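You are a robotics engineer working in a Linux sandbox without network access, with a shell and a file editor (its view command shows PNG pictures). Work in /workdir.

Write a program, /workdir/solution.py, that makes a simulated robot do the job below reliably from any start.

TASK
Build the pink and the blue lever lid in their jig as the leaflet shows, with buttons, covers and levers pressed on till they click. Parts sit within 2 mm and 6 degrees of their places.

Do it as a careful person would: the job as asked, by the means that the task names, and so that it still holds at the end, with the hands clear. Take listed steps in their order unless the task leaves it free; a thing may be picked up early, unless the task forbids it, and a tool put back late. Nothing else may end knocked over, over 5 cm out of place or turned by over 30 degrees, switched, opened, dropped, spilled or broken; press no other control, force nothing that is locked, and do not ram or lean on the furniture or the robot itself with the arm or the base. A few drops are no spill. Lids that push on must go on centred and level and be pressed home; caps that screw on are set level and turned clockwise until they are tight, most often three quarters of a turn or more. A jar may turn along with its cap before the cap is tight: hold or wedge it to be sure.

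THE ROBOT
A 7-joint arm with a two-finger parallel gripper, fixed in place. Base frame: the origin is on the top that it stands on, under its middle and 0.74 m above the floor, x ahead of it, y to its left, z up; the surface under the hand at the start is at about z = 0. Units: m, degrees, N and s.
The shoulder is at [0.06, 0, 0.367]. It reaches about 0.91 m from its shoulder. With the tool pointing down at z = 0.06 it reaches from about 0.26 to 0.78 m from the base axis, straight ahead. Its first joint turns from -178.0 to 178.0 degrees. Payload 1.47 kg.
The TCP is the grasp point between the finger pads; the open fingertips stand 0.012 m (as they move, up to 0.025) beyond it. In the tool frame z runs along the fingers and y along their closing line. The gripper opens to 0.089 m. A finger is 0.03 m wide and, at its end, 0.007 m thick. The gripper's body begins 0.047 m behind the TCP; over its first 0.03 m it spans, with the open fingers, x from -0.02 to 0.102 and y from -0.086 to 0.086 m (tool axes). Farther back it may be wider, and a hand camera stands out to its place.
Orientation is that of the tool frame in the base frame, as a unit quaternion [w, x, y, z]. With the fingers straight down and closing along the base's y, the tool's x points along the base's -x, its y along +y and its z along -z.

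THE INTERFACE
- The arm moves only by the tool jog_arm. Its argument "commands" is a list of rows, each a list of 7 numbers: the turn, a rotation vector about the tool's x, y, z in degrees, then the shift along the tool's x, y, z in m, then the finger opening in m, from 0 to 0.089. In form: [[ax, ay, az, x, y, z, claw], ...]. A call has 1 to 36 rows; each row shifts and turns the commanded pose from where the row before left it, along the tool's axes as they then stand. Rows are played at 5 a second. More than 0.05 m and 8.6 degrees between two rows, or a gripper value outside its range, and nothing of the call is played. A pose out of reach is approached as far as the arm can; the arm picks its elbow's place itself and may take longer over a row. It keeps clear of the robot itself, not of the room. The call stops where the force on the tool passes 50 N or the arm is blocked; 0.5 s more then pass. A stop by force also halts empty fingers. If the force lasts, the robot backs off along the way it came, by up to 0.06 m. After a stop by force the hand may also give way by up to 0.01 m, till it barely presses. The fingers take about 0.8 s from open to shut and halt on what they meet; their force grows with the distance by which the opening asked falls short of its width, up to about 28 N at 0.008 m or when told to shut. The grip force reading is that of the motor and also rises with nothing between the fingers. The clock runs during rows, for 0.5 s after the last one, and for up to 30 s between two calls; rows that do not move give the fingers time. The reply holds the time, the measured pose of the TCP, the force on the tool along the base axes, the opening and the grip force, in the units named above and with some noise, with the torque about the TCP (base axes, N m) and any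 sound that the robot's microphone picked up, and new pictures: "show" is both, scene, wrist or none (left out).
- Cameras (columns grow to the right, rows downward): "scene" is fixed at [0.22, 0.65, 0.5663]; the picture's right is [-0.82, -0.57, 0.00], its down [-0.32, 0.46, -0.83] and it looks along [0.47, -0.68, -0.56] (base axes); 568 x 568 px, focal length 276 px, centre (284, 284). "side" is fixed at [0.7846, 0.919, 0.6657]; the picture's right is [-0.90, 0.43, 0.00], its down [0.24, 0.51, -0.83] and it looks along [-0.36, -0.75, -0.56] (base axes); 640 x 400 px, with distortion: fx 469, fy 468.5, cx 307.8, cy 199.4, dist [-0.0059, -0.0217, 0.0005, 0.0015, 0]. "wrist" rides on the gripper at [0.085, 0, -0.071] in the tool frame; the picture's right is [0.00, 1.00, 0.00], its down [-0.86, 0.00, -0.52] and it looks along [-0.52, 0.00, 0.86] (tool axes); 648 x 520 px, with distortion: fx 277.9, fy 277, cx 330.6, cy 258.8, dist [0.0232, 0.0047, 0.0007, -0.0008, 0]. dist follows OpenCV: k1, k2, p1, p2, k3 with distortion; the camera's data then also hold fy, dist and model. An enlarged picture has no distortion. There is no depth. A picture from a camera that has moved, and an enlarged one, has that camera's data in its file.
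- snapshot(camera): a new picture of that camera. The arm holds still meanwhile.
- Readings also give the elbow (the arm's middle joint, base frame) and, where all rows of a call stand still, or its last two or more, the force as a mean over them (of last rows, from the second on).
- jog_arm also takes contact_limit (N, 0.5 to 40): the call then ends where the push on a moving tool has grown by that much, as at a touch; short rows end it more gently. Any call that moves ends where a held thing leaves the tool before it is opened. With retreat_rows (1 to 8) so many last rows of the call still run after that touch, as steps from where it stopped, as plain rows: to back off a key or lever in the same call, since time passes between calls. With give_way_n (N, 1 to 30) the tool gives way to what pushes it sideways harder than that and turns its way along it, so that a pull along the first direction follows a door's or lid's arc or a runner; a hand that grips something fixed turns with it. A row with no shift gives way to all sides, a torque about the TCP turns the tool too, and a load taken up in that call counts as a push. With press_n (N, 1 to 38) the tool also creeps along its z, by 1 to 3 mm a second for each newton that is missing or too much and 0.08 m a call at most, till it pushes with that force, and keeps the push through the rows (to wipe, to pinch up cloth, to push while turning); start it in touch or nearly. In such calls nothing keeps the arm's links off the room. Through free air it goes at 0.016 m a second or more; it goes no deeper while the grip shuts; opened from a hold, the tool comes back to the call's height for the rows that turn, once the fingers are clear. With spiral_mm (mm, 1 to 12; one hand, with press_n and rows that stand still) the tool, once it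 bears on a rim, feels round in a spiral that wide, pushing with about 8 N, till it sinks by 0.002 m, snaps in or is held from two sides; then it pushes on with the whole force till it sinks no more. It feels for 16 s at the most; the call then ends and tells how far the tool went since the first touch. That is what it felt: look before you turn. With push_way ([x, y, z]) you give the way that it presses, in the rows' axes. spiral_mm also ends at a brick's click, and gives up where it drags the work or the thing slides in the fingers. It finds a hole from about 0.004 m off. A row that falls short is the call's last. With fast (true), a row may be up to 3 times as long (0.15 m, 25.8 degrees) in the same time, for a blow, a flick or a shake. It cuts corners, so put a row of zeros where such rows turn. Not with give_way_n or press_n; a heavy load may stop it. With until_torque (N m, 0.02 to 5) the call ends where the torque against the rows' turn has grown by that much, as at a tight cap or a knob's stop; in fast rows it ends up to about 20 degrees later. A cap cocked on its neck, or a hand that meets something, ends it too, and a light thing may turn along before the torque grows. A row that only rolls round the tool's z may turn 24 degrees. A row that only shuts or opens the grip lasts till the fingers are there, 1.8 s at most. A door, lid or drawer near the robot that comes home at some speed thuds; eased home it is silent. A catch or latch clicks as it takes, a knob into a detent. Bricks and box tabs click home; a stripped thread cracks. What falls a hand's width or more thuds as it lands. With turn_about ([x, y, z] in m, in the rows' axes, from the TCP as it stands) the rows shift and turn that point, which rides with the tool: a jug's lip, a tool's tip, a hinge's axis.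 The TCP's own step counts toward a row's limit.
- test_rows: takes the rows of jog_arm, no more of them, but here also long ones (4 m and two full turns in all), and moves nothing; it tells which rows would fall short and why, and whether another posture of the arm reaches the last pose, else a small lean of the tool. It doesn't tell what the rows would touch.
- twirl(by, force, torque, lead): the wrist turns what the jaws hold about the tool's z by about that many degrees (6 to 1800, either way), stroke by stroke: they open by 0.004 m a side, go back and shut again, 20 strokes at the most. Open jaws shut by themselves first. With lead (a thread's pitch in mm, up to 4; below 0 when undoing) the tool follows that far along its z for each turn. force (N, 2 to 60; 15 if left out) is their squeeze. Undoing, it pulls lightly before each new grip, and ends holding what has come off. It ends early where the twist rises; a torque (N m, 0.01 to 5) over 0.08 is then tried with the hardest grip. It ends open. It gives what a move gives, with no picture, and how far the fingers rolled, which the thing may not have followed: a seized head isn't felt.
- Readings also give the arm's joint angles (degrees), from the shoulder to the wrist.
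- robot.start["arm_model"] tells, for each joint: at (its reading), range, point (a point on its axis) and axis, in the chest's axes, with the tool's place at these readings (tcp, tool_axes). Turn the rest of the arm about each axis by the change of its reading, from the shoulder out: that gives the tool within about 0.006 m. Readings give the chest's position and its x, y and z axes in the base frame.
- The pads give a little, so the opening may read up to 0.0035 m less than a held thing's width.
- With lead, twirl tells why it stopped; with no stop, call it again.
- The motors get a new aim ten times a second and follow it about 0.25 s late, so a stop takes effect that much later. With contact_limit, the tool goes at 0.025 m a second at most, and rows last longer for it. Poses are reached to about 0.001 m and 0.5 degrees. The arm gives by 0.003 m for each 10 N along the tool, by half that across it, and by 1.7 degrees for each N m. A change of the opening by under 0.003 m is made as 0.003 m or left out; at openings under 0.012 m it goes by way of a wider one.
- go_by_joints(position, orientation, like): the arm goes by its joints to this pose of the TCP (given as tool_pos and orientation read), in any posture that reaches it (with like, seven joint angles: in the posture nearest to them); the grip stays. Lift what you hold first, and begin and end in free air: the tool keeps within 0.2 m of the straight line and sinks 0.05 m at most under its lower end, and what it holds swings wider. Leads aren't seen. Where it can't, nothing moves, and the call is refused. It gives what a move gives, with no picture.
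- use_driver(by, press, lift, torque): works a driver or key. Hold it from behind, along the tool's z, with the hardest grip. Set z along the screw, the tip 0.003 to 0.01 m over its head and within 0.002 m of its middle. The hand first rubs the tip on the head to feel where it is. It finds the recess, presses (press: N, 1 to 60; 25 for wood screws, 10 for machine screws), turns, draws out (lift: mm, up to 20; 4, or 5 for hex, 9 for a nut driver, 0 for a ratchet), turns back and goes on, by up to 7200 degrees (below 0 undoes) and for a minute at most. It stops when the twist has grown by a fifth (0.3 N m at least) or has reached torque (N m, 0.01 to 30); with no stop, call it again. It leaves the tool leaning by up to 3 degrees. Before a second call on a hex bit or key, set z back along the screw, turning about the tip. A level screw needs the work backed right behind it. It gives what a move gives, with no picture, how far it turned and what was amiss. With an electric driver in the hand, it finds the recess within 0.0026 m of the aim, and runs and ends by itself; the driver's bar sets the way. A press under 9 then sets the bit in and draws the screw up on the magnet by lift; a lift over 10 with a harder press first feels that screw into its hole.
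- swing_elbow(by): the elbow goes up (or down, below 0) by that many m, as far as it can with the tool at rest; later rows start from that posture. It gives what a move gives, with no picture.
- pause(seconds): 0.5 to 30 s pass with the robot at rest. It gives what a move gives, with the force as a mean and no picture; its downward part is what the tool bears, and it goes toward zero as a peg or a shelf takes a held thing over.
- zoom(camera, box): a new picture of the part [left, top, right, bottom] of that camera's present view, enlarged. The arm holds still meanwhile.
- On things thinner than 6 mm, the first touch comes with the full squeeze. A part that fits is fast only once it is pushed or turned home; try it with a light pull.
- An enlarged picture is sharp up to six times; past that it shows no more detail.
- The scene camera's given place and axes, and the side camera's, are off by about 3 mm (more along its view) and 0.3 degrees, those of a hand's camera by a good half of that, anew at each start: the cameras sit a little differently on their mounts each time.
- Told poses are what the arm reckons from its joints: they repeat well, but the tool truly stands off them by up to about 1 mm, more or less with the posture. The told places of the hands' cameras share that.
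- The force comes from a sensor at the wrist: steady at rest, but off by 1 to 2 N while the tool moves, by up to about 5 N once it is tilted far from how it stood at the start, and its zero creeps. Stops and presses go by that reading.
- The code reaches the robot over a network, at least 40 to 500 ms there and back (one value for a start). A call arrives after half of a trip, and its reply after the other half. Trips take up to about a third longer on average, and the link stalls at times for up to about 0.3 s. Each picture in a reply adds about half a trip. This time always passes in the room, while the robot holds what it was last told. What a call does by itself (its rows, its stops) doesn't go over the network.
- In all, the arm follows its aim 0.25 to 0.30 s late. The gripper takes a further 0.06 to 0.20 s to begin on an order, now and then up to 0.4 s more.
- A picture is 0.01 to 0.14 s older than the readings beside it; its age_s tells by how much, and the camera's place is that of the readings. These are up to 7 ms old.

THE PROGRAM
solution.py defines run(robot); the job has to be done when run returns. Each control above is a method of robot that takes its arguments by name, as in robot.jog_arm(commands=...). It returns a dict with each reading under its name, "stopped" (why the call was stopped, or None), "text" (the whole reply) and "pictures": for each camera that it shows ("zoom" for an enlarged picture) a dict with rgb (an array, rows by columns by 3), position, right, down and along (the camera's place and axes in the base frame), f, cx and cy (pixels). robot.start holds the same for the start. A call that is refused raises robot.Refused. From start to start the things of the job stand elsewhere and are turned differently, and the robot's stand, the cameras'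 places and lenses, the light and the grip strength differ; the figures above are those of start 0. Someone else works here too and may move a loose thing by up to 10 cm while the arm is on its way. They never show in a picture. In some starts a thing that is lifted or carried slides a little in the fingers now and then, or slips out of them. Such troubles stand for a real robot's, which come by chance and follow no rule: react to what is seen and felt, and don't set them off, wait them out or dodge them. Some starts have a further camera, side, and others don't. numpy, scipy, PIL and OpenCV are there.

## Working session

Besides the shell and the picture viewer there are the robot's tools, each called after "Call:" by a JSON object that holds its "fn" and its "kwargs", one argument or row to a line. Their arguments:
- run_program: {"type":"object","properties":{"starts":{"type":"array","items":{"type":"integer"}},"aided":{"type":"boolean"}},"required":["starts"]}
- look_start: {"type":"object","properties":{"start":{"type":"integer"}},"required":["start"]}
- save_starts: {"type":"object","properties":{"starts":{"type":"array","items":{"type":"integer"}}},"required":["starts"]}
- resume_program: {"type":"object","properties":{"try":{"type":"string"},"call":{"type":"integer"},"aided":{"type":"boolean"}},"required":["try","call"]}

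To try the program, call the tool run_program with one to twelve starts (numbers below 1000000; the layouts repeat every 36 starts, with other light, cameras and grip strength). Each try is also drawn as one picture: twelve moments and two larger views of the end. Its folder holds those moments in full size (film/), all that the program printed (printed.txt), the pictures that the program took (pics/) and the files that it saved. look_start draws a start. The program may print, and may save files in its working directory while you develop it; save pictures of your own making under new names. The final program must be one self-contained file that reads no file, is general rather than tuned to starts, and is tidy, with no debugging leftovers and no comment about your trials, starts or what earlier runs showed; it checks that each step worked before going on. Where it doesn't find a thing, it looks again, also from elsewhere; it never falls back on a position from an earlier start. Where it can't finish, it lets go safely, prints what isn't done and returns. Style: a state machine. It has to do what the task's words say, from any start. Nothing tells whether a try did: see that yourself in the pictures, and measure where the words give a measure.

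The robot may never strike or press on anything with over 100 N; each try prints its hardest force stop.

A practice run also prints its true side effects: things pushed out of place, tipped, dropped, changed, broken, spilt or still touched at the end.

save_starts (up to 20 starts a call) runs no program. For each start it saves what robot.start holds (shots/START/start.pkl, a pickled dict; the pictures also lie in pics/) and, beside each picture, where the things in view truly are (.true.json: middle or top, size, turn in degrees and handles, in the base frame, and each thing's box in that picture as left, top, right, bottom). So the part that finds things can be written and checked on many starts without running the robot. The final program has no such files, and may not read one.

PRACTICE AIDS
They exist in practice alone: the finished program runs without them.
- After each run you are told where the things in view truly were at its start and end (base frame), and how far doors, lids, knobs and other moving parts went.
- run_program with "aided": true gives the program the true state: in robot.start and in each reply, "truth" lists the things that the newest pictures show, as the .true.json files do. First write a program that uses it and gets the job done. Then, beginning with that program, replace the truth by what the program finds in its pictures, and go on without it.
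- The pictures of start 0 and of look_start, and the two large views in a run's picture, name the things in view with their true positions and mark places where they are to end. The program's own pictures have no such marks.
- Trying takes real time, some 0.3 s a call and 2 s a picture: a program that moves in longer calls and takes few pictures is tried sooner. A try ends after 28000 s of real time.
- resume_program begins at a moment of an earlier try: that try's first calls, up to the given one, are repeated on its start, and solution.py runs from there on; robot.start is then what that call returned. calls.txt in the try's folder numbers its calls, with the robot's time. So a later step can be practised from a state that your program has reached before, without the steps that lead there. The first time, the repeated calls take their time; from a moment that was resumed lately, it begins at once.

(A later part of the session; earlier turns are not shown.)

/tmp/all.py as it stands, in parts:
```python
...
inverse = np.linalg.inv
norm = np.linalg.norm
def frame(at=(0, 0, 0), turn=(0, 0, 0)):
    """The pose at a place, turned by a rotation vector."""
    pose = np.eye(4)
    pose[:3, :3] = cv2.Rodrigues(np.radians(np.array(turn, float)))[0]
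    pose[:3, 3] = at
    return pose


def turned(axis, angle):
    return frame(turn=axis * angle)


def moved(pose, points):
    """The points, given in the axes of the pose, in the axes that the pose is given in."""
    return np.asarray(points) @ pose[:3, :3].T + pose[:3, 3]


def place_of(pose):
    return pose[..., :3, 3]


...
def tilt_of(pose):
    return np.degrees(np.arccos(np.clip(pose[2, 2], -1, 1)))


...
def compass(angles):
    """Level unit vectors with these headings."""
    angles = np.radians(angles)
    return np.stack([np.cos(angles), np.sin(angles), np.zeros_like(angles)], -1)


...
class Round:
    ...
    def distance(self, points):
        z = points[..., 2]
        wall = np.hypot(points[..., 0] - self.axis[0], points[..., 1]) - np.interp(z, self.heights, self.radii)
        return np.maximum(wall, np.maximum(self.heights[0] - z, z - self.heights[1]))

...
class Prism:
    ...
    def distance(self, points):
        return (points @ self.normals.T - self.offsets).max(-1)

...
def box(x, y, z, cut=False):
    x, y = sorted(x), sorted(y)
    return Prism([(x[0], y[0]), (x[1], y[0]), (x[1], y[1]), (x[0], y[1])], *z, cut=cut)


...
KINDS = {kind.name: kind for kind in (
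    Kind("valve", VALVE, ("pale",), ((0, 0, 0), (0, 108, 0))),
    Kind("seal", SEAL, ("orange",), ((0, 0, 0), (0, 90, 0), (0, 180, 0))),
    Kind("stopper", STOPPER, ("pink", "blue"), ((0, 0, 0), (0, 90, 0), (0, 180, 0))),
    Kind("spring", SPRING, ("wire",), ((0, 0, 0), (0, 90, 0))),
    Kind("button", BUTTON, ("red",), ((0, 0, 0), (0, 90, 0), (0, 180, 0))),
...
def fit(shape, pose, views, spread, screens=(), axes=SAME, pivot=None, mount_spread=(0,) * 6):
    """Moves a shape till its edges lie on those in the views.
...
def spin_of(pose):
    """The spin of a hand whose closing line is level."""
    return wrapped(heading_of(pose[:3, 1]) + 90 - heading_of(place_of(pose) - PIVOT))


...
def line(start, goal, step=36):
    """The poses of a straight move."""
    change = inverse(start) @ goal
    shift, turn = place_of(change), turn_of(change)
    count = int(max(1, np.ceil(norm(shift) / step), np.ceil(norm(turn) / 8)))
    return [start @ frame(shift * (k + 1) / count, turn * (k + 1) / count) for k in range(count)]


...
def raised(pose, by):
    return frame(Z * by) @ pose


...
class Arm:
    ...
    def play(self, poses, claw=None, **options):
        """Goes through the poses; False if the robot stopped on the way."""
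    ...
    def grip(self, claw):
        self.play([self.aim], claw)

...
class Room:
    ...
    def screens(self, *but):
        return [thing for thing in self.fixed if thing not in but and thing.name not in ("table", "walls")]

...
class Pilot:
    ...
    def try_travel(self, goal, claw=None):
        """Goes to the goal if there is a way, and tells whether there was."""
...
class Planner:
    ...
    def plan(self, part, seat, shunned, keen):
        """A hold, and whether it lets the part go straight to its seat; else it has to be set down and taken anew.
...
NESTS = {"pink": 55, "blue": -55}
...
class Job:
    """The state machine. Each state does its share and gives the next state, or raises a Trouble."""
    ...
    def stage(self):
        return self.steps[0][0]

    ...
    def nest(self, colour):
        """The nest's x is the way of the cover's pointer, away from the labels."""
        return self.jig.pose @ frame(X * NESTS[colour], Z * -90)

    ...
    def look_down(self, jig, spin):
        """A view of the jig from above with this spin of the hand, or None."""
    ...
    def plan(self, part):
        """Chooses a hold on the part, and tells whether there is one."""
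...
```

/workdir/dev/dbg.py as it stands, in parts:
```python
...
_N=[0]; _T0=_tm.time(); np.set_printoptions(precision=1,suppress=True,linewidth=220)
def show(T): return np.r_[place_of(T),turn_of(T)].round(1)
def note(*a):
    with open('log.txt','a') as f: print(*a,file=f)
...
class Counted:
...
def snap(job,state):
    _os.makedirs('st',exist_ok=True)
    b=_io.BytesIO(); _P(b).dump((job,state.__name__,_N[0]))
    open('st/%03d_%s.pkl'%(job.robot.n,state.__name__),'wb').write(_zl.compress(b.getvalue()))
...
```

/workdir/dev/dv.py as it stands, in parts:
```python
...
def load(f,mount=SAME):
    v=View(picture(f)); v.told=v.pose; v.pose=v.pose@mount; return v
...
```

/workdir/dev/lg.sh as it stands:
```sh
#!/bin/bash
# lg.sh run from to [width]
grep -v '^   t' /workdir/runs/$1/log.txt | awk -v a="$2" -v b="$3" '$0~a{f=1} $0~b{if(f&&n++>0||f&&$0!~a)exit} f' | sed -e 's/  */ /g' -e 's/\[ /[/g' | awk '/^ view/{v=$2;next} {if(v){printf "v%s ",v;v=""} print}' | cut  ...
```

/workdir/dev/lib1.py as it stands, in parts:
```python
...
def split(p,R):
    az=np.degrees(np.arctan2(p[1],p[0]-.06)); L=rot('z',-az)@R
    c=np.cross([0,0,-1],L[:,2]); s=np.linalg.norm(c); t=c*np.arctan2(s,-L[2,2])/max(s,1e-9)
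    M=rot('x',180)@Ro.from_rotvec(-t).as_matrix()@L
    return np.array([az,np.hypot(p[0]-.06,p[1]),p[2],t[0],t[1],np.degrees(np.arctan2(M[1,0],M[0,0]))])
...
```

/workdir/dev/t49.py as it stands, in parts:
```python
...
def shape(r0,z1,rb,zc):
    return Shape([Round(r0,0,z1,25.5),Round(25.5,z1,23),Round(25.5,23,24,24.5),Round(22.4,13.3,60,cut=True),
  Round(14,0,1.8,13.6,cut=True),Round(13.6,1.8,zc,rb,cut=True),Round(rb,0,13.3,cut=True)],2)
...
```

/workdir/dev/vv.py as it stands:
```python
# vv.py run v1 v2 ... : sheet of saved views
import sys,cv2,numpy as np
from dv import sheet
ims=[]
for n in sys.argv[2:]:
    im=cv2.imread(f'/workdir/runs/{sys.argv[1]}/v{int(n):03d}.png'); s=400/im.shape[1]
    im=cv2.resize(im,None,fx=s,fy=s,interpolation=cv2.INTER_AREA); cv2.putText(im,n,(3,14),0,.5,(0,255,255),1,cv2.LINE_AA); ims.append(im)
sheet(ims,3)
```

```bash
cd /workdir/dev; cat dbg.py | head -80; ./lg.sh 073_start119 'STATE choose seal pink' 'XXXX' 220 | head -70
```

```text
import pickle as _pk, time as _tm
_N=[0]; _T0=_tm.time(); np.set_printoptions(precision=1,suppress=True,linewidth=220)
def show(T): return np.r_[place_of(T),turn_of(T)].round(1)
def note(*a):
    with open('log.txt','a') as f: print(*a,file=f)
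def trace(arm,r):
    note('   t%.1f'%r.get('time',0),polar(arm.pose).round(1),'J',arm.joints.round(0),'F',arm.force.round(1),'g%.1f'%arm.gap,r.get('heard',''),r['stopped'] or '', 'REACH' if 'reach' in r['text'] else '')
def keep(view,arm):
    _N[0]+=1; note('   view',_N[0])
    cv2.imwrite('v%03d.png'%_N[0],view.rgb[...,::-1])
    _pk.dump(dict(f=view.focal,cx=view.centre[0]+.5,cy=view.centre[1]+.5,pose=view.pose,hand=arm.pose,gap=arm.gap),open('v%03d.pkl'%_N[0],'wb'))
import io as _io, base64 as _b64, zlib as _zl, os as _os
class Counted:
    def __init__(s,robot,n=0): s.robot,s.n,s.start,s.Refused=robot,n,robot.start,robot.Refused
    def __getattr__(s,name):
        def call(**k):
            s.n+=1; return getattr(s.robot,name)(**k)
        return call
class _P(_pk.Pickler):
    def persistent_id(s,o):
        if isinstance(o,Counted): return ('robot',)
        if isinstance(o,tuple) and o and o[0] is Trouble: return ('none',)
        if isinstance(o,(Shape,Kind)) or isinstance(o,type) and o.__name__ in globals() and o.__module__==Job.__module__:
            for k,v in globals().items():
                if v is o: return ('g',k)
            if isinstance(o,Kind): return ('kind',o.name)
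        if isinstance(o,Stage): return ('stage',o.part)
        if isinstance(o,Grip): return ('grip',*[(k,i) for k in GRIPS for i,g in enumerate(GRIPS[k]) if g is o][0])
        if isinstance(o,list) and o and isinstance(o[0],Outlook): return ('none',)
        if isinstance(o,np.ndarray) and o.size>1e5: return ('none',)
def snap(job,state):
    _os.makedirs('st',exist_ok=True)
    b=_io.BytesIO(); _P(b).dump((job,state.__name__,_N[0]))
    open('st/%03d_%s.pkl'%(job.robot.n,state.__name__),'wb').write(_zl.compress(b.getvalue()))
def restore(robot,blob,n):
    robot=Counted(robot,n)
    class U(_pk.Unpickler):
        def persistent_load(s,p):
            return {'robot':lambda:robot,'g':lambda:globals()[p[1]],'kind':lambda:KINDS[p[1]],'none':lambda:None,
                    'stage':lambda:[t for t in STAGES if t.part==p[1]][0],'grip':lambda:GRIPS[p[1]][p[2]]}[p[0]]()
    job,name,_N[0]=U(_io.BytesIO(_zl.decompress(blob))).load()
    job.__dict__.setdefault('presses',0)
    if job.scout: job.scout.outlooks=list(job.scout.find_outlooks()); job.scout.safe_spots=job.scout.spots[MID_BENCH.distance(moved(inverse(job.scout.leaflet.pose),job.scout.spots))<0]
    return job,name
def run(robot):
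    job=Job(Counted(robot)); job.run(job.find_bench)
STATE choose seal pink 291 s call 99
plan seal [345.5 14.8 0. 0. 0. 0. ] [3. 285.9 29.4 -0. 0. -33. ] open 28 cost 3.1 True
STATE approach seal pink 291 s call 99
v24  seen lever pale [371.9 -2.7 2. -4.8 -2.9 -118.3] (1006, 0.92, 1.0, 0.73) w4.0; seal orange [345.9 15.1 0. 0. 0. 0. ] (772, 0.95, 1.0, 0.58) w4.0; doubts [319. -34.]
plan seal [345.9 15.1 0. 0. 0. 0. ] [3. 286.3 29.4 -0. 0. -33. ] open 28 cost 1.7 True
STATE grasp seal pink 297 s call 104
grasped 14.0 [0. 0.2 0.6 0.1 -0. -0.1]
STATE carry seal pink 301 s call 107
TROUBLE a move ended early (the held thing left the tool; the commanded pose is now the measured one) 
STATE recover seal pink 303 s call 109
STATE choose seal pink 304 s call 110
plan seal [523.1 467.5 0. 0. 0. 0. ] [45.3 658. 29.4 -0. 0. -25.3] open 28 cost 0.1 True
STATE approach seal pink 304 s call 110
v25  seen seal orange [522.7 468.2 0. 0. 0. 0. ] (779, 0.96, 1.0, 0.54) w4.0; doubts
plan seal [522.7 468.2 0. 0. 0. 0. ] [45.3 658.3 29.4 -0. 0. -25.3] open 28 cost 0.0 True
STATE grasp seal pink 309 s call 115
grasped 0.0 [0.5 0. 0.2 0.1 0. -0.1]
TROUBLE the fingers did not close on it 
STATE recover seal pink 314 s call 119
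STATE choose seal pink 314 s call 120
plan seal [522.7 468.2 0. 0. 0. 0. ] [45.3 658.3 29.4 -0. -0. 4.7] open 28 cost 0.3 True
STATE approach seal pink 315 s call 120
v26  seen doubts [569. 500.]
 follow [522.7 467.5 0. 0. 0. -0. ] 0.02
TROUBLE it is no longer where it was 
STATE recover seal pink 317 s call 123
STATE choose seal pink 318 s call 124
v27  seen stopper pink [480.9 343. 0. 0. 0. 0. ] (2370, 0.97, 1.0, 0.58) w1.4; seal orange [569.4 501. 0. 0. 0. 0. ] (989, 0.96, 1.0, 0.65) w1.8; button red [534.6 271.5 0. 0. 0. 0. ] (226, 0.96, 1.0, 0.74) w1.3; doubts
plan seal [569.4 501. 0. 0. 0. 0. ] [44.5 714.5 29.4 -0. 0. -4.5] open 28 cost 0.1 True
STATE approach seal pink 323 s call 128
v28  seen seal orange [569.1 500.9 0. 0. 0. 0. ] (777, 0.96, 1.0, 0.57) w4.0; doubts
plan seal [569.1 500.9 0. 0. 0. 0. ] [44.5 714.2 29.4 -0. 0. -4.5] open 28 cost 0.0 True
STATE grasp seal pink 328 s call 133
grasped 12.3 [0.7 0.3 -0.9 -0.2 -0.2 -0.1]
STATE carry seal pink 334 s call 136
STATE line_up seal pink 339 s call 138
v29 held [-1.1 0.7 0. ] [-0. -0.4 -0. ] 0.32
base valve [-0.8 0.4 0. ] [0. 0. -0.] 0.58
STATE insert seal pink 342 s call 140
rub at 55.4
insert 0 height 14.9 off [0.4 -0.2 -1.4 0.1 -0.1 20.3]
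STATE release seal pink 354 s call 144
v30 seated [-0.2 1.1 -0. -0.2 0.2 0. ] 0.65 210
STATE next_step seal pink 358 s call 148
STATE choose seal blue 358 s call 148
v31  seen stopper blue [406.8 -60.5 0. 0. 0. 0. ] (2604, 1.0, 1.0, 0.55) w1.4; lever pale [487.6 139. 0.4 -1.5 -6. -12.3] (1177, 0.98, 1.0, 0.79) w1.8; lever pale [371.5 -3.5 2.4 -6.6 -2.6 -118. ] (1020, 1.0, 1.0, 0.77) 
v32  seen cover blue [223.9 -64.1 -0. -0. -0. -149.9] (3510, 0.97, 0.99, 0.67) w1.3; lever pale [372.2 -3.6 2.3 -4.5 -5.5 -118.3] (1250, 0.99, 1.0, 0.68) w1.8; seal orange [373. 79.5 11. 0. 180. 0. ] (386, 0.69, 0.35, 0.
v33  seen cover pink [580.1 151.9 0. 0. 0. -21.9] (3227, 0.94, 1.0, 0.73) w1.4; stopper pink [481.7 343.3 0. 0. 0. 0. ] (2294, 0.9, 0.99, 0.6) w1.3; rest black [649.6 214.9 0. 0. 0. 134.9] (1416, 0.87, 1.0, 0.52) w1.6; b
v34  seen stopper pink [481.9 342.2 0. 0. 0. 0. ] (2640, 0.98, 1.0, 0.45) w1.8; doubts
v35  seen rest black [224.1 -210.5 0. 0. 0. 135.1] (1219, 0.8, 1.0, 0.54) w1.4; spring wire [289.6 -201.6 0. 0. 0. 150. ] (175, 0.84, 1.0, 0.47) w1.3; doubts [223. -65.]
v36  seen rest black [224.4 -211.7 0. 0. 0. -45.1] (1140, 0.74, 1.0, 0.53) w1.4; spring wire [289. -202.9 0. 0. 0. 180. ] (154, 0.69, 1.0, 0.46) w1.4; doubts
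v37  seen doubts
v38  seen stopper pink [481. 343.5 0. 0. 0. 0. ] (2172, 0.87, 1.0, 0.59) w1.5; button red [534.6 272.1 0. 0. 0. 0. ] (222, 0.96, 1.0, 0.74) w1.7; doubts [581. 153.] [648. 216.]
v39  seen cover pink [580. 152.1 -0. 0. 0. -21.2] (3594, 0.93, 1.0, 0.67) w1.6; rest black [649.1 214.9 0. 0. 0. 134.8] (1370, 0.86, 1.0, 0.48) w1.5; lever pale [485.4 139.4 1. -2.5 -4.2 -12.4] (916, 0.84, 0.99, 0.67) w1
v40  seen stopper blue [408.1 -59.8 0. 0. 0. 0. ] (2532, 0.98, 1.0, 0.52) w1.6; lever pale [373.4 -2.4 0.4 1.9 -1.9 -117.5] (1126, 0.99, 1.0, 0.76) w1.6; button red [319.7 -34.3 0. 0. 0. 0. ] (198, 0.98, 1.0, 0.79) w1.8;
v41  seen doubts [649. 214.] [601. 142.]
v42  seen stopper pink [481.2 341.9 0. 0. 0. 0. ] (2740, 0.96, 1.0, 0.5) w1.7; doubts
v43  seen rest black [224.2 -211.1 0. 0. 0. 135.2] (1291, 0.79, 1.0, 0.56) w1.5; button red [319.7 -34.8 0. 0. 0. 0. ] (223, 0.83, 1.0, 0.64) w1.2 (old); doubts [210. -85.] [286. -204.]
v44  seen doubts
v45  seen rest black [224.4 -211.2 0. 0. 0. 134.8] (1587, 0.85, 1.0, 0.52) w1.8; doubts [290. -203.]
v46  seen doubts
v47  seen doubts
v48  seen stopper pink [481. 342.8 0. 0. 0. 0. ] (3015, 0.98, 1.0, 0.5) w1.8; doubts
v49  seen stopper pink [481.3 343.6 0. 0. 0. 0. ] (2120, 0.84, 1.0, 0.6) w1.4; button red [534.9 272.1 0. 0. 0. 0. ] (230, 0.97, 1.0, 0.72) w1.6; doubts [578. 170.] [649. 215.]
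v50  seen lever pale [372.3 -2.4 4.9 -3.6 -1.7 -118.1] (1287, 1.0, 1.0, 0.86) w1.9; lever pale [489.6 141.7 -1.5 -2.4 -7.8 -13.8] (1054, 0.84, 1.0, 0.55) w1.7; button red [319.4 -34. 0. 0. 0. 0. ] (252, 0.98, 1.0, 0.69) 
v51  seen rest black [224. -212.1 0. 0. 0. 134.9] (1072, 0.71, 1.0, 0.62) w1.4; spring wire [288.9 -203.4 0. 0. 0. 120. ] (164, 0.62, 1.0, 0.44) w1.4; doubts
v52  seen rest black [225.1 -209.8 0. 0. 0. 134.9] (1783, 0.89, 1.0, 0.43) w1.9; cover blue [224.4 -64.1 -0. -0. -0. -150.7] (2775, 0.72, 1.0, 0.59) w1.4; stopper blue [407.5 -59.9 0. 0. 0. 0. ] (1661, 0.67, 1.0, 0.61) w
v53  seen cover pink [579.8 151.6 -0. 0. 0. -21.7] (3489, 0.96, 1.0, 0.73) w1.5; rest black [648.5 215.2 0. 0. 0. -45.1] (1482, 0.88, 1.0, 0.52) w1.6; button red [534.7 271.5 0. 0. 0. 0. ] (239, 0.94, 1.0, 0.74) w1.8; do
v54  seen cover pink [580. 152.8 -0. 0. 0. -21.4] (3578, 0.84, 1.0, 0.64) w1.8; spring wire [508.9 13.5 0. 0. 0. -60. ] (211, 0.9, 1.0, 0.46) w1.5; doubts [655. 195.]
STATE inspect seal blue 519 s call 236
```

```bash
cd /workdir/dev; grep -n -i -E 'force|TROUBLE' /workdir/runs/073_start122/log.txt | grep -v pressed | cut -c1-260 | head -20; cat /workdir/runs/073_start122/printed.txt | cut -c1-200
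```

```text
97:   t119.8 [ 46.3 298.2  60.4  -0.3  -0.4   3.9] J [ 47.  12.  -1. 163.  -2.   4.  -2.] F [-0.3  0.  -0.1] g6.6  stopped in row 10: the force on the tool changed by as much as was asked; the commanded pose now lies on the row's line, as far along as the tool
136:   t152.4 [ 26.1 231.3  63.1  14.1   1.   93.9] J [  13.    7.   14.  167.   62.   14. -154.] F [-0.7 -0.3  1. ] g6.6  stopped in row 10: the force on the tool changed by as much as was asked; the commanded pose now lies on the row's line, as far along as 
161:TROUBLE the fingers did not close on it 
172:TROUBLE it is no longer where it was 
280:   t267.4 [ 46.3 298.1  53.3   0.2  -0.1  73.4] J [ 46.  14.   0. 162.   1.   3. -74.] F [-0.4 -0.2 -0.6] g50.8  stopped in row 17: the force on the tool changed by as much as was asked; the commanded pose now lies on the row's line, as far along as the to
318:   t299.0 [ 27.6 231.9  57.1 -13.    4.4  72.6] J [ 30.   9.  -4. 166. -54.  16. -20.] F [-0.6  0.3 -0.2] g50.8  stopped in row 18: the force on the tool changed by as much as was asked; the commanded pose now lies on the row's line, as far along as the to
431:   t379.0 [ 46.5 299.7  84.4   0.1   0.1  63.7] J [ 43.   6.   3. 163.  -1.  11. -63.] F [-0.3  0.3  0.8] g13.6  stopped in row 4: the force on the tool changed by as much as was asked; the commanded pose now lies on the row's line, as far along as the too
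434:   t383.4 [ 46.5 299.1  78.5   0.1   0.1  63.7] J [ 43.   8.   3. 163.  -2.  10. -62.] F [-0.6  0.1  0.8] g13.6  stopped in row 4: the force on the tool changed by as much as was asked; the commanded pose now lies on the row's line, as far along as the too
444:   t390.9 [ 46.4 296.1  86.7   0.1   0.1  63.8] J [ 42.   5.   4. 164.  -2.  11. -63.] F [-0.3  0.2  1. ] g0.0  stopped in row 8: the force on the tool changed by as much as was asked; the commanded pose now lies on the row's line, as far along as the tool
487:   t425.0 [ 26.7 230.3  80.9 -10.8   7.7  53.4] J [ 25.   1.   4. 168. -30.  22. -22.] F [-0.5  0.1  1. ] g14.0  stopped in row 7: the force on the tool changed by as much as was asked; the commanded pose now lies on the row's line, as far along as the too
497:   t432.4 [ 24.8 222.8  88.5  -6.7   4.7  54.9] J [ 23.  -4.   2. 173. -23.  17. -33.] F [-0.6  0.4  0.6] g0.0  stopped in row 8: the force on the tool changed by as much as was asked; the commanded pose now lies on the row's line, as far along as the tool
521:TROUBLE the fingers met something on their way down 
551:   t477.8 [ 46.6 297.7  76.2  -1.   -0.4 122.7] J [  45.    8.    1.  163.   -8.    8. -116.] F [-0.4  0.3  0.4] g59.5  stopped in row 6: the force on the tool changed by as much as was asked; the commanded pose now lies on the row's line, as far along as 
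554:   t481.9 [ 46.6 297.7  73.2  -1.1  -0.6 122.6] J [  45.    9.    0.  163.   -9.    7. -115.] F [-0.6  0.4 -0.5] g59.5  stopped in row 3: the force on the tool changed by as much as was asked; the commanded pose now lies on the row's line, as far along as 
566:   t493.0 [ 46.5 295.1  91.6  -0.1  -0.1  43.7] J [ 45.   3.   1. 164.  -1.  12. -43.] F [-0.4  0.8  0. ] g0.0  stopped in row 8: the force on the tool changed by as much as was asked; the commanded pose now lies on the row's line, as far along as the tool
608:   t533.2 [ 27.1 232.3  73.5  10.    9.4 -47.3] J [ 22.   4.   3. 166.  26.  21.  19.] F [-0.7  0.2 -1.1] g59.8  stopped in row 7: the force on the tool changed by as much as was asked; the commanded pose now lies on the row's line, as far along as the too
620:   t545.2 [  27.2  230.4   91.2   -0.     0.1 -117.2] J [ 26.  -6.   1. 176.   1.   9. 117.] F [-0.2  0.5 -0.6] g0.0 snap stopped in row 8: the force on the tool changed by as much as was asked; the commanded pose now lies on the row's line, as far along a
655:   t574.0 [ 52.9 270.   98.9  10.6   7.9 127.3] J [  52.    2.   -3.  161.   22.   28. -152.] F [ 0.3  0.3 -0.8] g17.8  stopped in row 6: the force on the tool changed by as much as was asked; the commanded pose now lies on the row's line, as far along as 
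658:   t577.5 [ 53.7 267.5  90.4   4.1   3.1 126.6] J [  55.    1.   -1.  166.   15.   16. -141.] F [ 0.2  0.2 -0.4] g17.8  stopped in row 3: the force on the tool changed by as much as was asked; the commanded pose now lies on the row's line, as far along as 
671:   t588.5 [ 45.5 300.   91.2  -0.    0.   43.6] J [ 40.   4.   5. 163.  -2.  13. -42.] F [-0.9  0.7  1. ] g0.0  stopped in row 9: the force on the tool changed by as much as was asked; the commanded pose now lies on the row's line, as far along as the tool
seal of the pink lid: the fingers did not close on it
seal of the pink lid: it is no longer where it was
cover of the pink lid: the fingers met something on their way down
Both lids are built.
```

```bash
cd /workdir/dev; sed -n '515,524p' /workdir/runs/073_start122/log.txt | cut -c1-330;  awk '/^   t/{ if ($0 ~ /stopped/ && $0 !~ /as much as was asked/) print NR": "$0}' /workdir/runs/073_start122/log.txt | cut -c1-400; python3 vv.py 073_start119 32 31 39 40
```

```text
  seen cover pink [ 410.5  595.9    0.    -0.    -0.  -109.6] (3277, 0.9, 1.0, 0.64) w3.9; doubts
plan cover [ 410.5  595.9    0.    -0.    -0.  -109.6] [ 59.5 691.4  30.8  -0.   -0.   30.9] open 74 cost 0.0 True
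STATE grasp cover pink 534 s call 312
   t448.4 [ 59.6 690.3  88.9  -0.1   0.   31.1] J [ 58.  63.   2.  60.  -2.  57. -30.] F [-0.6  0.5 -0.6] g73.5   
   t451.7 [ 59.5 689.3  28.5   0.3   0.1  31.1] J [ 58.  70.   2.  57.  -2.  53. -30.] F [-0.5  0.7 -0.7] g73.5   
   t452.9 [ 59.5 689.5  88.1   0.2  -0.1  31.1] J [ 58.  62.   3.  61.  -3.  57. -30.] F [-0.3  0.7 -0.5] g73.5   
TROUBLE the fingers met something on their way down 
STATE recover cover pink 537 s call 315
   t454.1 [ 59.5 689.5  88.    0.3   0.1  31.1] J [ 58.  62.   3.  61.  -3.  57. -30.] F [-0.5  0.6 -0.7] g73.5   
STATE choose cover pink 538 s call 316
739:    t647.0 [  26.   237.5   90.2   -0.1    0.1 -116. ] J [ 25.  -4.   1. 175.   0.   9. 116.] F [ 0.3  1.5 -0.9] g0.0 snap stopped in row 1: the force on the tool passed its limit at 50 N (the readings are from after the stop); the commanded pose is now the measured one 
```

View /tmp/a.png

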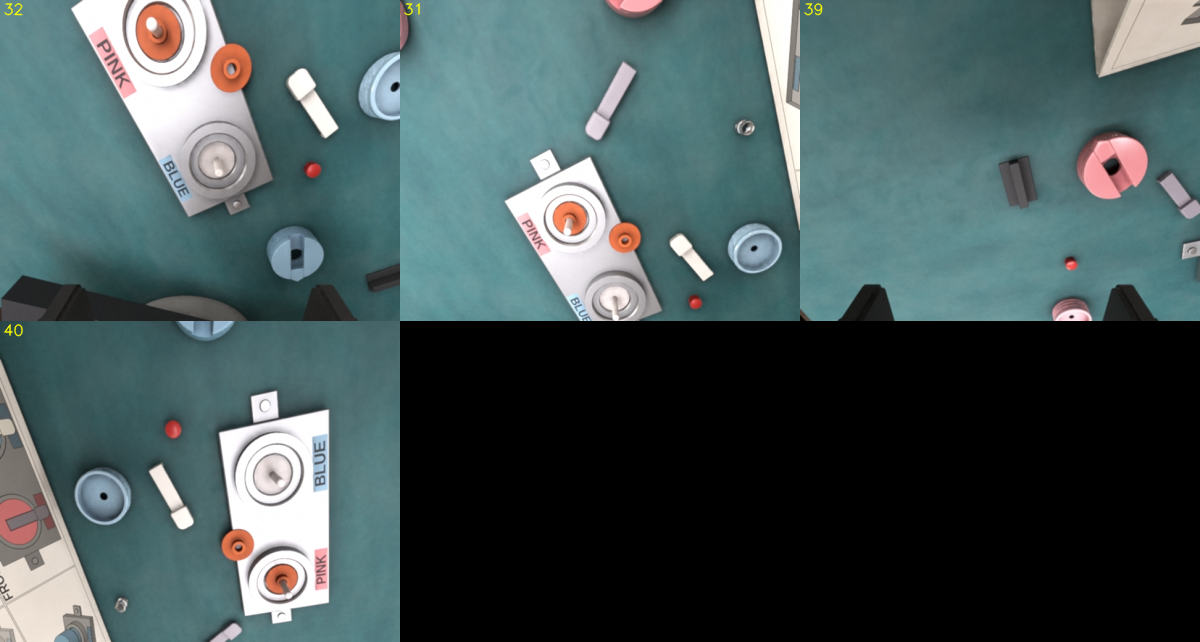

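```bash
cd /workdir/dev; cat x_toss.py; cat build.py; cat dv.py; cat vv.py; ls; sed -n '728,742p' /workdir/runs/073_start122/log.txt | cut -c1-150
```

```text
_next_carry = Job.carry
_FL={}; _R=np.random.default_rng()
def carry(self):
    key=(self.stage.part,self.colour); _FL[key]=_FL.get(key,0)+1
    if _FL[key]>2 or self.attempts or key[0] in ('valve','seal'): return _next_carry(self)
    arm=self.arm; spots=self.scout.spots
    loc=moved(inverse(self.scout.leaflet.pose),spots); spots=spots[(abs(norm(spots-PIVOT,axis=1)-480)<150)&(norm(spots-self.jig.middle,axis=1)<330)&(loc[:,1]<480)&(loc[:,1]>180)]
    for spot in _R.permutation(spots):
        if self.room.clearance(np.array([[*(spot+10*Z),70]]),[self.room.table])<=0: continue
        pose=frame(spot+Z*_R.uniform(70,110))@hand_turn(heading_of(spot-PIVOT)-90+_R.uniform(-90,90),_R.uniform(-40,50),_R.uniform(-15,15))
        if self.pilot.try_travel(pose): break
    else: return _next_carry(self)
    arm.play(line(arm.aim,frame(30*compass(_R.uniform(0,360)))@arm.aim,_R.uniform(4,12)),min(89,self.hold.grip.width+25))
    self.pilot.load=None; self.last_place=place_of(pose); self.set_downs=self.troubles=0; note('FLIPPED',*key,place_of(pose))
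    return self.choose
Job.carry=carry
import sys,glob,base64
# build.py [final | extra.py ... | run call [steps] [extra.py]]
parts=[open(f).read() for f in sorted(glob.glob('/workdir/dev/src/*.py'))]
src='\n\n'.join(p.rstrip('\n')+'\n' for p in parts)
a=sys.argv[1:]
if a==['final']:
    src=''.join(l for l in src.splitlines(True) if not l.rstrip().endswith('#dbg'))
else:
    src+='\n'+open('/workdir/dev/dbg.py').read()
    if a and not a[0].endswith('.py'):
        f=sorted(glob.glob(f'/workdir/runs/{a[0]}/st/{int(a[1]):03d}_*.pkl'),key=__import__('os').path.getmtime)[0]; print(f)
        src+=f'''
def resumed(robot):
    job,name=restore(robot,_b64.b64decode({base64.b64encode(open(f,'rb').read())!r}),{int(a[1])})
    job.steps=job.steps[:{a[2] if a[2:] and a[2].isdigit() else 99}]
    job.troubles=0
    if {bool(a[2:] and a[2].isdigit())}: Job.finish=lambda self: None
    return job,name
def run(robot):
    job,name=resumed(robot); job.run(getattr(job,name))
'''
    src+=''.join('\n'+open(f).read() for f in a if f.endswith('.py'))
compile(src,'solution.py','exec'); open('/workdir/solution.py','w').write(src)
import json,glob,sys,pickle,time,os
_src=''.join(open(f).read() for f in sorted(glob.glob('/workdir/dev/src/*.py')))
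exec(compile(_src,'/tmp/all.py','exec')); open('/tmp/all.py','w').write(_src)
np.set_printoptions(precision=2,suppress=True,linewidth=200)
def picture(f):
    j=json.load(open(f.replace('.png','.json'))); j['rgb']=cv2.imread(f)[...,::-1].copy()
    return j
def load(f,mount=SAME):
    v=View(picture(f)); v.told=v.pose; v.pose=v.pose@mount; return v
def overlay(view,items,sc=1.0,text=None,col=(0,255,0)):
    im=cv2.resize(view.rgb[...,::-1],None,fx=sc,fy=sc,interpolation=cv2.INTER_AREA if sc<1 else cv2.INTER_CUBIC).copy()
    items=[t if isinstance(t,Thing) else Thing('',*t) for t in items]
    for k,t in enumerate(items):
        P,n=sight_lines(view,t.shape,t.pose,[it for j,it in enumerate(items) if j!=k])
        for u in view.project(P): cv2.circle(im,tuple(int(a) for a in ((u+.5)*sc-.5)*16),9,col,-1,cv2.LINE_AA,4)
    if text: cv2.putText(im,str(text),(3,14),0,.5,(0,255,255),1,cv2.LINE_AA)
    return im
def sheet(ims,cols=3,out='/tmp/a.png'):
    h=max(i.shape[0] for i in ims); w=max(i.shape[1] for i in ims); cols=min(cols,len(ims))
    S=np.zeros((h*((len(ims)+cols-1)//cols),w*cols,3),np.uint8)
    for k,i in enumerate(ims): S[k//cols*h:k//cols*h+i.shape[0],k%cols*w:k%cols*w+i.shape[1]]=i
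    cv2.imwrite(out,S)
def show(T): return np.r_[place_of(T),turn_of(T)].round(2)
CAM=np.eye(4); CAM[:3,:3]=Rotation.from_matrix(np.array([[0,1,0],[-0.8563,0,-0.5165],[-0.5165,0,0.8563]]).T).as_matrix(); CAM[:3,3]=(85,0,-71)
def hand_of(v): return v.told@inverse(CAM)
def trace(*a): pass
def start(i): return pickle.load(open(f'/workdir/shots/{i}/start.pkl','rb'))
class Dummy:
    class Refused(Exception): pass
    def __init__(s,i): s.start=start(i)
def saved(f):
    d=pickle.load(open(f.replace('.png','.pkl'),'rb')); d['rgb']=cv2.imread(f)[...,::-1].copy()
    v=View(d,d['pose'],[Thing('hand',hand_shape(round(d['gap'])),d['hand'])]); v.hand=d['hand']; v.gap=d['gap']; v.name=f; return v
_d=open('/workdir/dev/dbg.py').read(); _keep=(show,trace)
exec(_d[:_d.index('def run(')]); show,trace=_keep
def note(*a): print(*a)
def state(run,call,name='*'):
    f=sorted(glob.glob(f'/workdir/runs/{run}/st/{call:03d}_{name}.pkl'),key=os.path.getmtime)[0]
    return restore(Dummy(0),open(f,'rb').read(),call)[0]
# vv.py run v1 v2 ... : sheet of saved views
import sys,cv2,numpy as np
from dv import sheet
ims=[]
for n in sys.argv[2:]:
    im=cv2.imread(f'/workdir/runs/{sys.argv[1]}/v{int(n):03d}.png'); s=400/im.shape[1]
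    im=cv2.resize(im,None,fx=s,fy=s,interpolation=cv2.INTER_AREA); cv2.putText(im,n,(3,14),0,.5,(0,255,255),1,cv2.LINE_AA); ims.append(im)
sheet(ims,3)
against.py
build.py
buttons.pkl
dbg.py
dv.py
e1.py
e2.py
e3.py
e4.py
e5.py
e6.py
ed.py
falses.py
heldre.py
heldstat.py
jigs.pkl
leaf.py
leaf2.py
leaflets.pkl
lg.sh
lib0.py
lib1.py
meas.py
mk_spring.py
mont.py
p1.py
p2.py
p3.py
p4.py
p5.py
par.py
plan.py
reg.py
slips.py
slips2.py
smoke.py
spring_data.pkl
spring_rows.pkl
src
src_026
src_030
src_034
src_036
src_040
src_052
src_058
src_060
stat.py
survey_main.py
t1.py
t10.py
t11.py
t12.py
t13.py
t14.py
t15.py
t16.py
t17.py
t18.py
t19.py
t2.py
t20.py
t21.py
t3.py
t30.py
t31.py
t32.py
t33.pkl
t33.py
t34.py
t35.pkl
t35.py
t36.py
t37.py
t38.py
t39.py
t4.py
t40.py
t41.py
t42.py
t43.py
t44.pkl
t44.py
t45.py
t46.py
t47.pkl
t47.py
t48.py
t49.py
t5.py
t50.py
t51.py
t52.py
t53.py
t54.py
t55.py
t56.py
t57.py
t58.py
t59.py
t6.py
t60.py
t61.pkl
t61.py
t7.py
t8.py
t9.py
tm.py
toss.py
truth.py
tt.py
tune.py
vv.py
x1.py
x2.py
x_drag.py
x_drop.py
x_flip.py
x_press.py
x_seal.py
x_toss.py
x_touch.py
   t635.4 [ 34.1 188.5 140.7   9.7  14.3 -33.4] J [ 28. -21.  -1. 172.  11.  45.  18.] F [-0.5  0.8 -1. ] g24.8   
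   t636.5 [ 34.1 188.4 140.4   9.8  14.4 -33.4] J [ 28. -20.  -1. 171.  11.  45.  18.] F [-0.6  0.5 -1.2] g24.8   
   view 62
seated [ 1.1 -0.4 -0.1  0.1 -7.4 -0.2] 0.57 225
STATE press lever blue 737 s call 448
   t638.1 [ 34.1 188.4 140.4   9.8  14.4 -33.4] J [ 28. -20.  -1. 171.  11.  45.  18.] F [-0.6  0.5 -1.2] g0.0   
   t640.9 [  26.1  237.5  140.3   -0.    -0.3 -116.3] J [ 26. -22.   0. 176.   0.  26. 116.] F [-0.4  0.7 -0.7] g0.0   
   t641.8 [  26.2  237.3  109.4    0.    -0.1 -116.3] J [ 26. -11.   1. 176.   1.  16. 116.] F [-0.3  0.9 -0.8] g0.0   
   t644.0 [  26.2  237.7   91.4   -0.    -0.3 -116.3] J [ 25.  -5.   1. 175.   0.   9. 116.] F [-0.6  0.8  0.5] g0.0  stopped in row 8: the force on t
   t644.9 [  26.2  237.7   91.2   -0.    -0.3 -116.3] J [ 25.  -5.   1. 175.   1.   9. 116.] F [-0.7  0.9  2.3] g0.0   
   t645.7 [  26.1  238.3   90.9   -0.    -0.3 -116.3] J [ 25.  -4.   1. 175.   0.   9. 116.] F [-3.  -0.6 12.2] g0.0   
   t647.0 [  26.   237.5   90.2   -0.1    0.1 -116. ] J [ 25.  -4.   1. 175.   0.   9. 116.] F [ 0.3  1.5 -0.9] g0.0 snap stopped in row 1: the force 
pressed 1 force -0.1 [ 0.5 -0.5 -1.2]
   t647.8 [  26.2  236.5  123.8   -0.    -0.3 -116.3] J [ 25. -17.   1. 176.   1.  21. 116.] F [-0.8  0.8 -0.5] g0.0   
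STATE next_step lever blue 751 s call 456
```

```bash
cd /workdir/runs; for d in 0[4-7]*_start*; do [ -f $d/log.txt ] && awk -v d=$d '/^STATE (carry|set_down|grasp|line_up|insert)/{s=$2" "$3} /^   t/{p=$0} /held thing left|slipped out/ && /TROUBLE/{print d, s, substr(p,1,62)}' $d/log.txt; done | sed -e 's/  */ /g' | awk '!seen[substr($1,5) $2 $3]++' | head -70
```

```text
040_start48 carry lever t690.5 [-54.7 289.8 110.4 0.1 0.1 -56.3] J [-53. -2. 
040_start50 carry lever t582.6 [ 50.3 387.9 116.7 0.2 -1.2 4.7] J [ 50. 10. 
040_start53 carry spring t342.2 [-10.9 390.1 102.6 -0.6 -0.1 24. ] J [-10. 13. 
043_start63 carry spring t294.5 [-13.9 353.8 102.4 0.1 -0.1 -76.1] J [-14. 8. 
043_start63 carry lever t604.5 [-56.6 684.1 117.4 -4. -14.2 -16.1] J [-53. 48. 
043_start68 carry seal t160.0 [ 35.7 462.2 102.5 -0.3 -0.3 70.6] J [ 34. 22. 
047_start68 set_down seal t597.1 [ 38.4 582.5 74.7 28.9 2.3 -85.3] J [26. 48. 4.
050_start68 grasp seal t539.1 [ 48.3 596.3 61. -53.3 17.5 -108.3] J [ 67. 
053_start63 carry seal t294.2 [-100.4 394.3 97.6 4.7 -11.3 -63.9] J [-103.
053_start63 set_down spring t853.4 [-89.1 514.8 75.3 13.8 16.7 106.1] J [-100. 43.
054_start62 grasp valve t121.2 [ 8.7 499.1 108.6 0.1 -0. 1.1] J [ 9. 26. 
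054_start62 set_down spring t650.6 [ 43.2 417.5 80.1 -45.6 11.6 -72.2] J [ 82. 39. -
054_start63 carry button t860.1 [-63. 454.3 92.7 14.3 15.9 -45.4] J [-66. 32. 
054_start63 carry cover t1282.4 [ 46.1 253.5 112.2 10.2 9.8 -47. ] J [ 44. -4. 
056_start62 carry stopper t443.6 [ 24. 497.5 112.2 0.2 -0.2 117.1] J [ 27. 26.
056_start62 carry button t1350.3 [ 14.7 390.7 102.3 -0.2 0. 92.3] J [ 11. 13. 
056_start63 set_down lever t1887.8 [ -65.4 515.2 76.6 -31.6 38.7 -140.9] J [-52.
058_start71 carry seal t184.4 [ 59.7 480.7 109.7 -0.2 -0.4 2.9] J [ 58. 24. 
058_start78 carry lever t583.1 [ 19.7 682.9 111.1 0. -0. -92.1] J [20. 58. -1.
058_start78 set_down lever t687.5 [ 29.9 592.6 76.9 -49.8 4.1 85.1] J [ 48. 60. 
058_start81 carry stopper t283.2 [ -0.5 357. 109.4 0.2 -0.3 -93.1] J [ 2. 7. 
058_start81 carry lever t593.9 [ 11.9 528.5 127.3 4.5 1.1 114.9] J [ 10. 29.
060_start85 set_down seal t208.4 [-26.1 333.6 156.7 27.8 1.6 -87. ] J [-32. 1. 
060_start89 line_up button t340.3 [ 5.8 353.3 99. -0.1 0.1 29.2] J [ 6. 9. 
060_start89 set_down button t587.0 [ 1.9 521.9 34.4 -18.2 0.9 87.5] J [ 10. 42. 
060_start93 carry stopper t356.4 [ 12.1 295.1 107.4 0.7 -0.1 -2.8] J [ 22. -1. -
060_start93 carry button t557.6 [ 7.9 298.4 100.6 -0.2 -0.4 27.8] J [ 11. 1. 
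060_start94 carry lever t703.0 [ 27.4 684.3 114.5 0.1 -0.8 9.6] J [ 29. 58. 
063_start102 carry lever t784.4 [ 15.5 533.3 111.2 0.2 -0. 86.9] J [ 17. 31. 
063_start83 carry lever t621.9 [ 17.8 294.8 112.5 3. 0.8 85.7] J [ 18. -2. 
064_start106 carry valve t289.2 [ 38.2 289. 108.4 -0.1 0.1 92. ] J [ 32. -2. 
064_start110 carry seal t214.0 [ 4.4 306.7 100.7 0.4 0.4 92.2] J [ 12. 3. 
064_start110 carry cover t435.9 [ 5.7 413.8 109.2 0. 0. 132.1] J [ 3. 15.
064_start111 carry cover t467.0 [ 13.3 426.1 135.4 0.1 0.2 -53.3] J [ 13. 12. 
073_start116 set_down seal t239.7 [ 80.2 598.8 39.2 -27.8 -0. -90.1] J [ 92. 54. 
073_start119 carry seal t207.7 [ 19.4 332.1 100.7 0.4 0.3 -30. ] J [ 16. 6. 
```

```bash
cd /workdir/dev; cat truth.py | head -30; python3 -c "
import json;d=json.load(open('/workdir/shots/5000/pics/000_wrist.true.json'));print(json.dumps(d)[:900])"; cat x_drop.py | head -30; cat smoke.py | head -30
```

```text
import json,glob,numpy as np
def things(i):
    out=[]
    for f in sorted(glob.glob(f'/workdir/shots/{i}/pics/*.true.json')):
        for t in json.load(open(f))['things']:
            if not any(o['name']==t['name'] and np.linalg.norm(np.array(o['centre'])-t['centre'])<0.004 for o in out): out.append(t)
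    return out
{"time_s": 0.0, "things": [{"name": "lid valve", "centre": [0.54, 0.195, 0.023], "size": [0.035, 0.035, 0.046], "yaw": -44.0, "tilt": 0, "foot_top_z": [0.0, 0.046], "box": [472, 158, 507, 185]}, {"name": "valve seal", "centre": [0.516, 0.348, 0.006], "size": [0.034, 0.034, 0.011], "yaw": -11.0, "tilt": 0, "foot_top_z": [0.0, 0.011], "box": [597, 136, 632, 166]}, {"name": "lid stopper", "centre": [0.625, 0.507, 0.012], "size": [0.051, 0.051, 0.024], "yaw": -84.0, "tilt": 0, "foot_top_z": [0.0, 0.024]}, {"name": "valve spring", "centre": [0.584, 0.247, 0.008], "size": [0.013, 0.012, 0.016], "yaw": 135.0, "tilt": 0, "foot_top_z": [0.0, 0.017], "box": [509, 199, 524, 211]}, {"name": "lid valve", "centre": [0.348, -0.15, 0.023], "size": [0.035, 0.035, 0.046], "yaw": 121.0, "tilt": 0, "foot_top_z": [0.0, 0.046]}, {"name": "valve seal", "centre": [0.154, -0.084, 0.006], "size": [0.034, 0.034, 0
DROPS = {("spring", "pink"): "tip", ("spring", "blue"): "tip", ("button", "pink"): "tip", ("button", "blue"): "tip",
         ("valve", "pink"): "tip", ("valve", "blue"): "move", ("seal", "pink"): "move", ("stopper", "pink"): "move",
         ("cover", "pink"): "move", ("lever", "pink"): "move", ("lever", "blue"): "tip"}
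_carry = Job.carry
def carry(self):
    how = DROPS.pop((self.stage.part, self.colour), None)
    if not how:
        return _carry(self)
    arm = self.arm
    if how == "tip":
        goal = arm.aim @ turned(Y, 50 - np.degrees(np.arcsin(arm.aim[2, 0])))
        if not self.pilot.try_travel(goal):
            note('DROP no tip')
    way = unit((self.jig.middle - place_of(arm.aim)) * (1, 1, 0))
    poses = line(arm.aim, frame(40 * way) @ arm.aim, 10 if how == "tip" else 20)
    arm.play(poses[:1]); arm.play(poses[1:], self.hold.grip.width + 15)
    note('DROP', how, place_of(arm.pose)); arm.grip(0)
    raise Trouble("dropped on purpose")
Job.carry = carry
from dv import *
j=state('026_start24',150,'insert')
j.pilot.load=None
for t in j.room.loose: t.rivals=[]
for name,kind in KINDS.items():
    if name=='rest': continue
    for lie in kind.lies:
        t=time.time()
        part=Thing(name,kind.shape,lying(kind.shape,lie,40,np.array([420,250,0.])))
        j.room.loose=[part]
        stage=[s for s in STAGES if s.part==name][0]
        seat=frame(place_of(j.jig.pose@frame(55*X))+Z*stage.seat,Z*(heading_of(j.jig.pose[:3,0])-90))
        hold,direct=j.planner.plan(part,seat,[],False)
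        out=''
        if hold:
            load=replace(part,pose=hold.held); j.room.loose=[]
            pose=j.planner.resting(load,hold.grip.width,j.scout.spots,seat)
            put=replace(load,pose=pose@load.pose)
            out='lean %.0f askew %.0f grip %d -> lean %.0f tilt %.0f drop %.1f'%(np.degrees(np.arcsin(hold.pose[2,0])),askew(hold.held),[g is hold.grip for g in GRIPS[name]].index(True),np.degrees(np.arcsin(pose[2,0])),tilt_of(put.pose),put.corners[:,2].min())
        print(name,lie,direct,out,'%.1f s'%(time.time()-t))
```

```bash
cd /workdir/dev; cp -r src src_073; cat > x_jigdata.py <<'EOF'
_TRUTH=[]
def _ga(s,name):
    def call(**k):
        s.n+=1; r=getattr(s.robot,name)(**k)
        if name=='zoom' and 'truth' in r: _TRUTH[:]=[r['truth']]
        return r
    return call
Counted.__getattr__=_ga
_next_carry = Job.carry
_FL={}; _R=np.random.default_rng()
_NAMES=dict(valve='lid valve',seal='valve seal',stopper='lid stopper',spring='valve spring',button='button',cover='cover',lever='lever')
def _turns(kind):
    if kind.is_round:
        return [turned(Z,h)@turned(Y,t) for t,n in ((0,1),(30,6),(60,10),(90,12),(120,10),(150,6),(180,1)) for h in np.arange(n)*360/n]
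    return [turned(Z,h)@frame(turn=l) for l in kind.lies for h in range(0,360,20)]
def carry(self):
    key=(self.stage.part,self.colour); _FL[key]=_FL.get(key,0)+1
    if _FL[key]>1 or self.attempts: return _next_carry(self)
    arm=self.arm; load=self.pilot.load
    for _ in range(30):
        spot=moved(self.jig.pose,np.array([_R.uniform(-105,105),_R.uniform(-50,60),0]))
        if min(norm(spot-place_of(self.nest(c))) for c in NESTS)<38: continue
        pose=frame(spot-moved(arm.aim,load.middle)*(1,1,0))@arm.aim
        pose=raised(pose,self.stage.hover-(pose@load.pose)[2,3])
        if self.pilot.try_travel(pose): break
    else: return _next_carry(self)
    arm.play(line(arm.aim,frame(10*compass(_R.uniform(0,360)))@arm.aim,_R.uniform(2,5)),min(89,self.hold.grip.width+14))
    self.pilot.load=None; self.last_place=place_of(pose); self.set_downs=self.troubles=0; note('FLIPPED',*key,place_of(pose))
    side=np.sign(spin_of(arm.aim)) or 1; n0=_N[0]; truths=[]; views=[]
    for spin in (110,0,-110):
        v=self.look_down(self.jig,side*spin)
        if v: views.append(v); truths.append(_TRUTH[0])
    snap(self,self.choose)
    _pk.dump(dict(key=key,views=list(range(n0+1,_N[0]+1)),truths=truths,call=self.robot.n,drop=spot),open('drop_%s_%s.pkl'%key,'wb'))
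    ts=[t for tr in truths for t in (tr['things'] if isinstance(tr,dict) else tr) if key[0] in t['name'].split()[-1]]
    cs=[np.array(t['centre'])*1000 for t in ts]
    known=[t for t in self.room.fixed+self.room.loose if t.name==key[0]]
    cs=[(c,t) for c,t in zip(cs,ts) if not any(norm(c-k.middle)<8 for k in known)]
    note('TRUE',cs[:1])
    if cs:
        c,t=cs[0]; kind=KINDS[key[0]]
        if box((-99,99),(-44,54),(0,99)).distance(moved(inverse(self.jig.pose),c))<kind.shape.radius*0.8:
            fits=[fit(kind.shape,frame(c)@T@frame(-kind.shape.middle),views,(1.5,1.5,1.5,12,12,12),self.room.screens()) for T in _turns(kind)]
            best=max(fits,key=lambda f:(f.support-0.3)*f.seen); note('BEST',show(best.pose),tilt_of(best.pose),best[1:],moved(best.pose,kind.shape.middle)-c)
            part=replace(load,pose=best.pose,weight=9,examined=True,rivals=[]); self.room.loose.append(part)
            if self.plan(part): return self.grasp
            note('NOHOLD'); return None
    return self.choose
Job.carry=carry
EOF
python3 build.py x_jigdata.py
```

```text
(no output)
```

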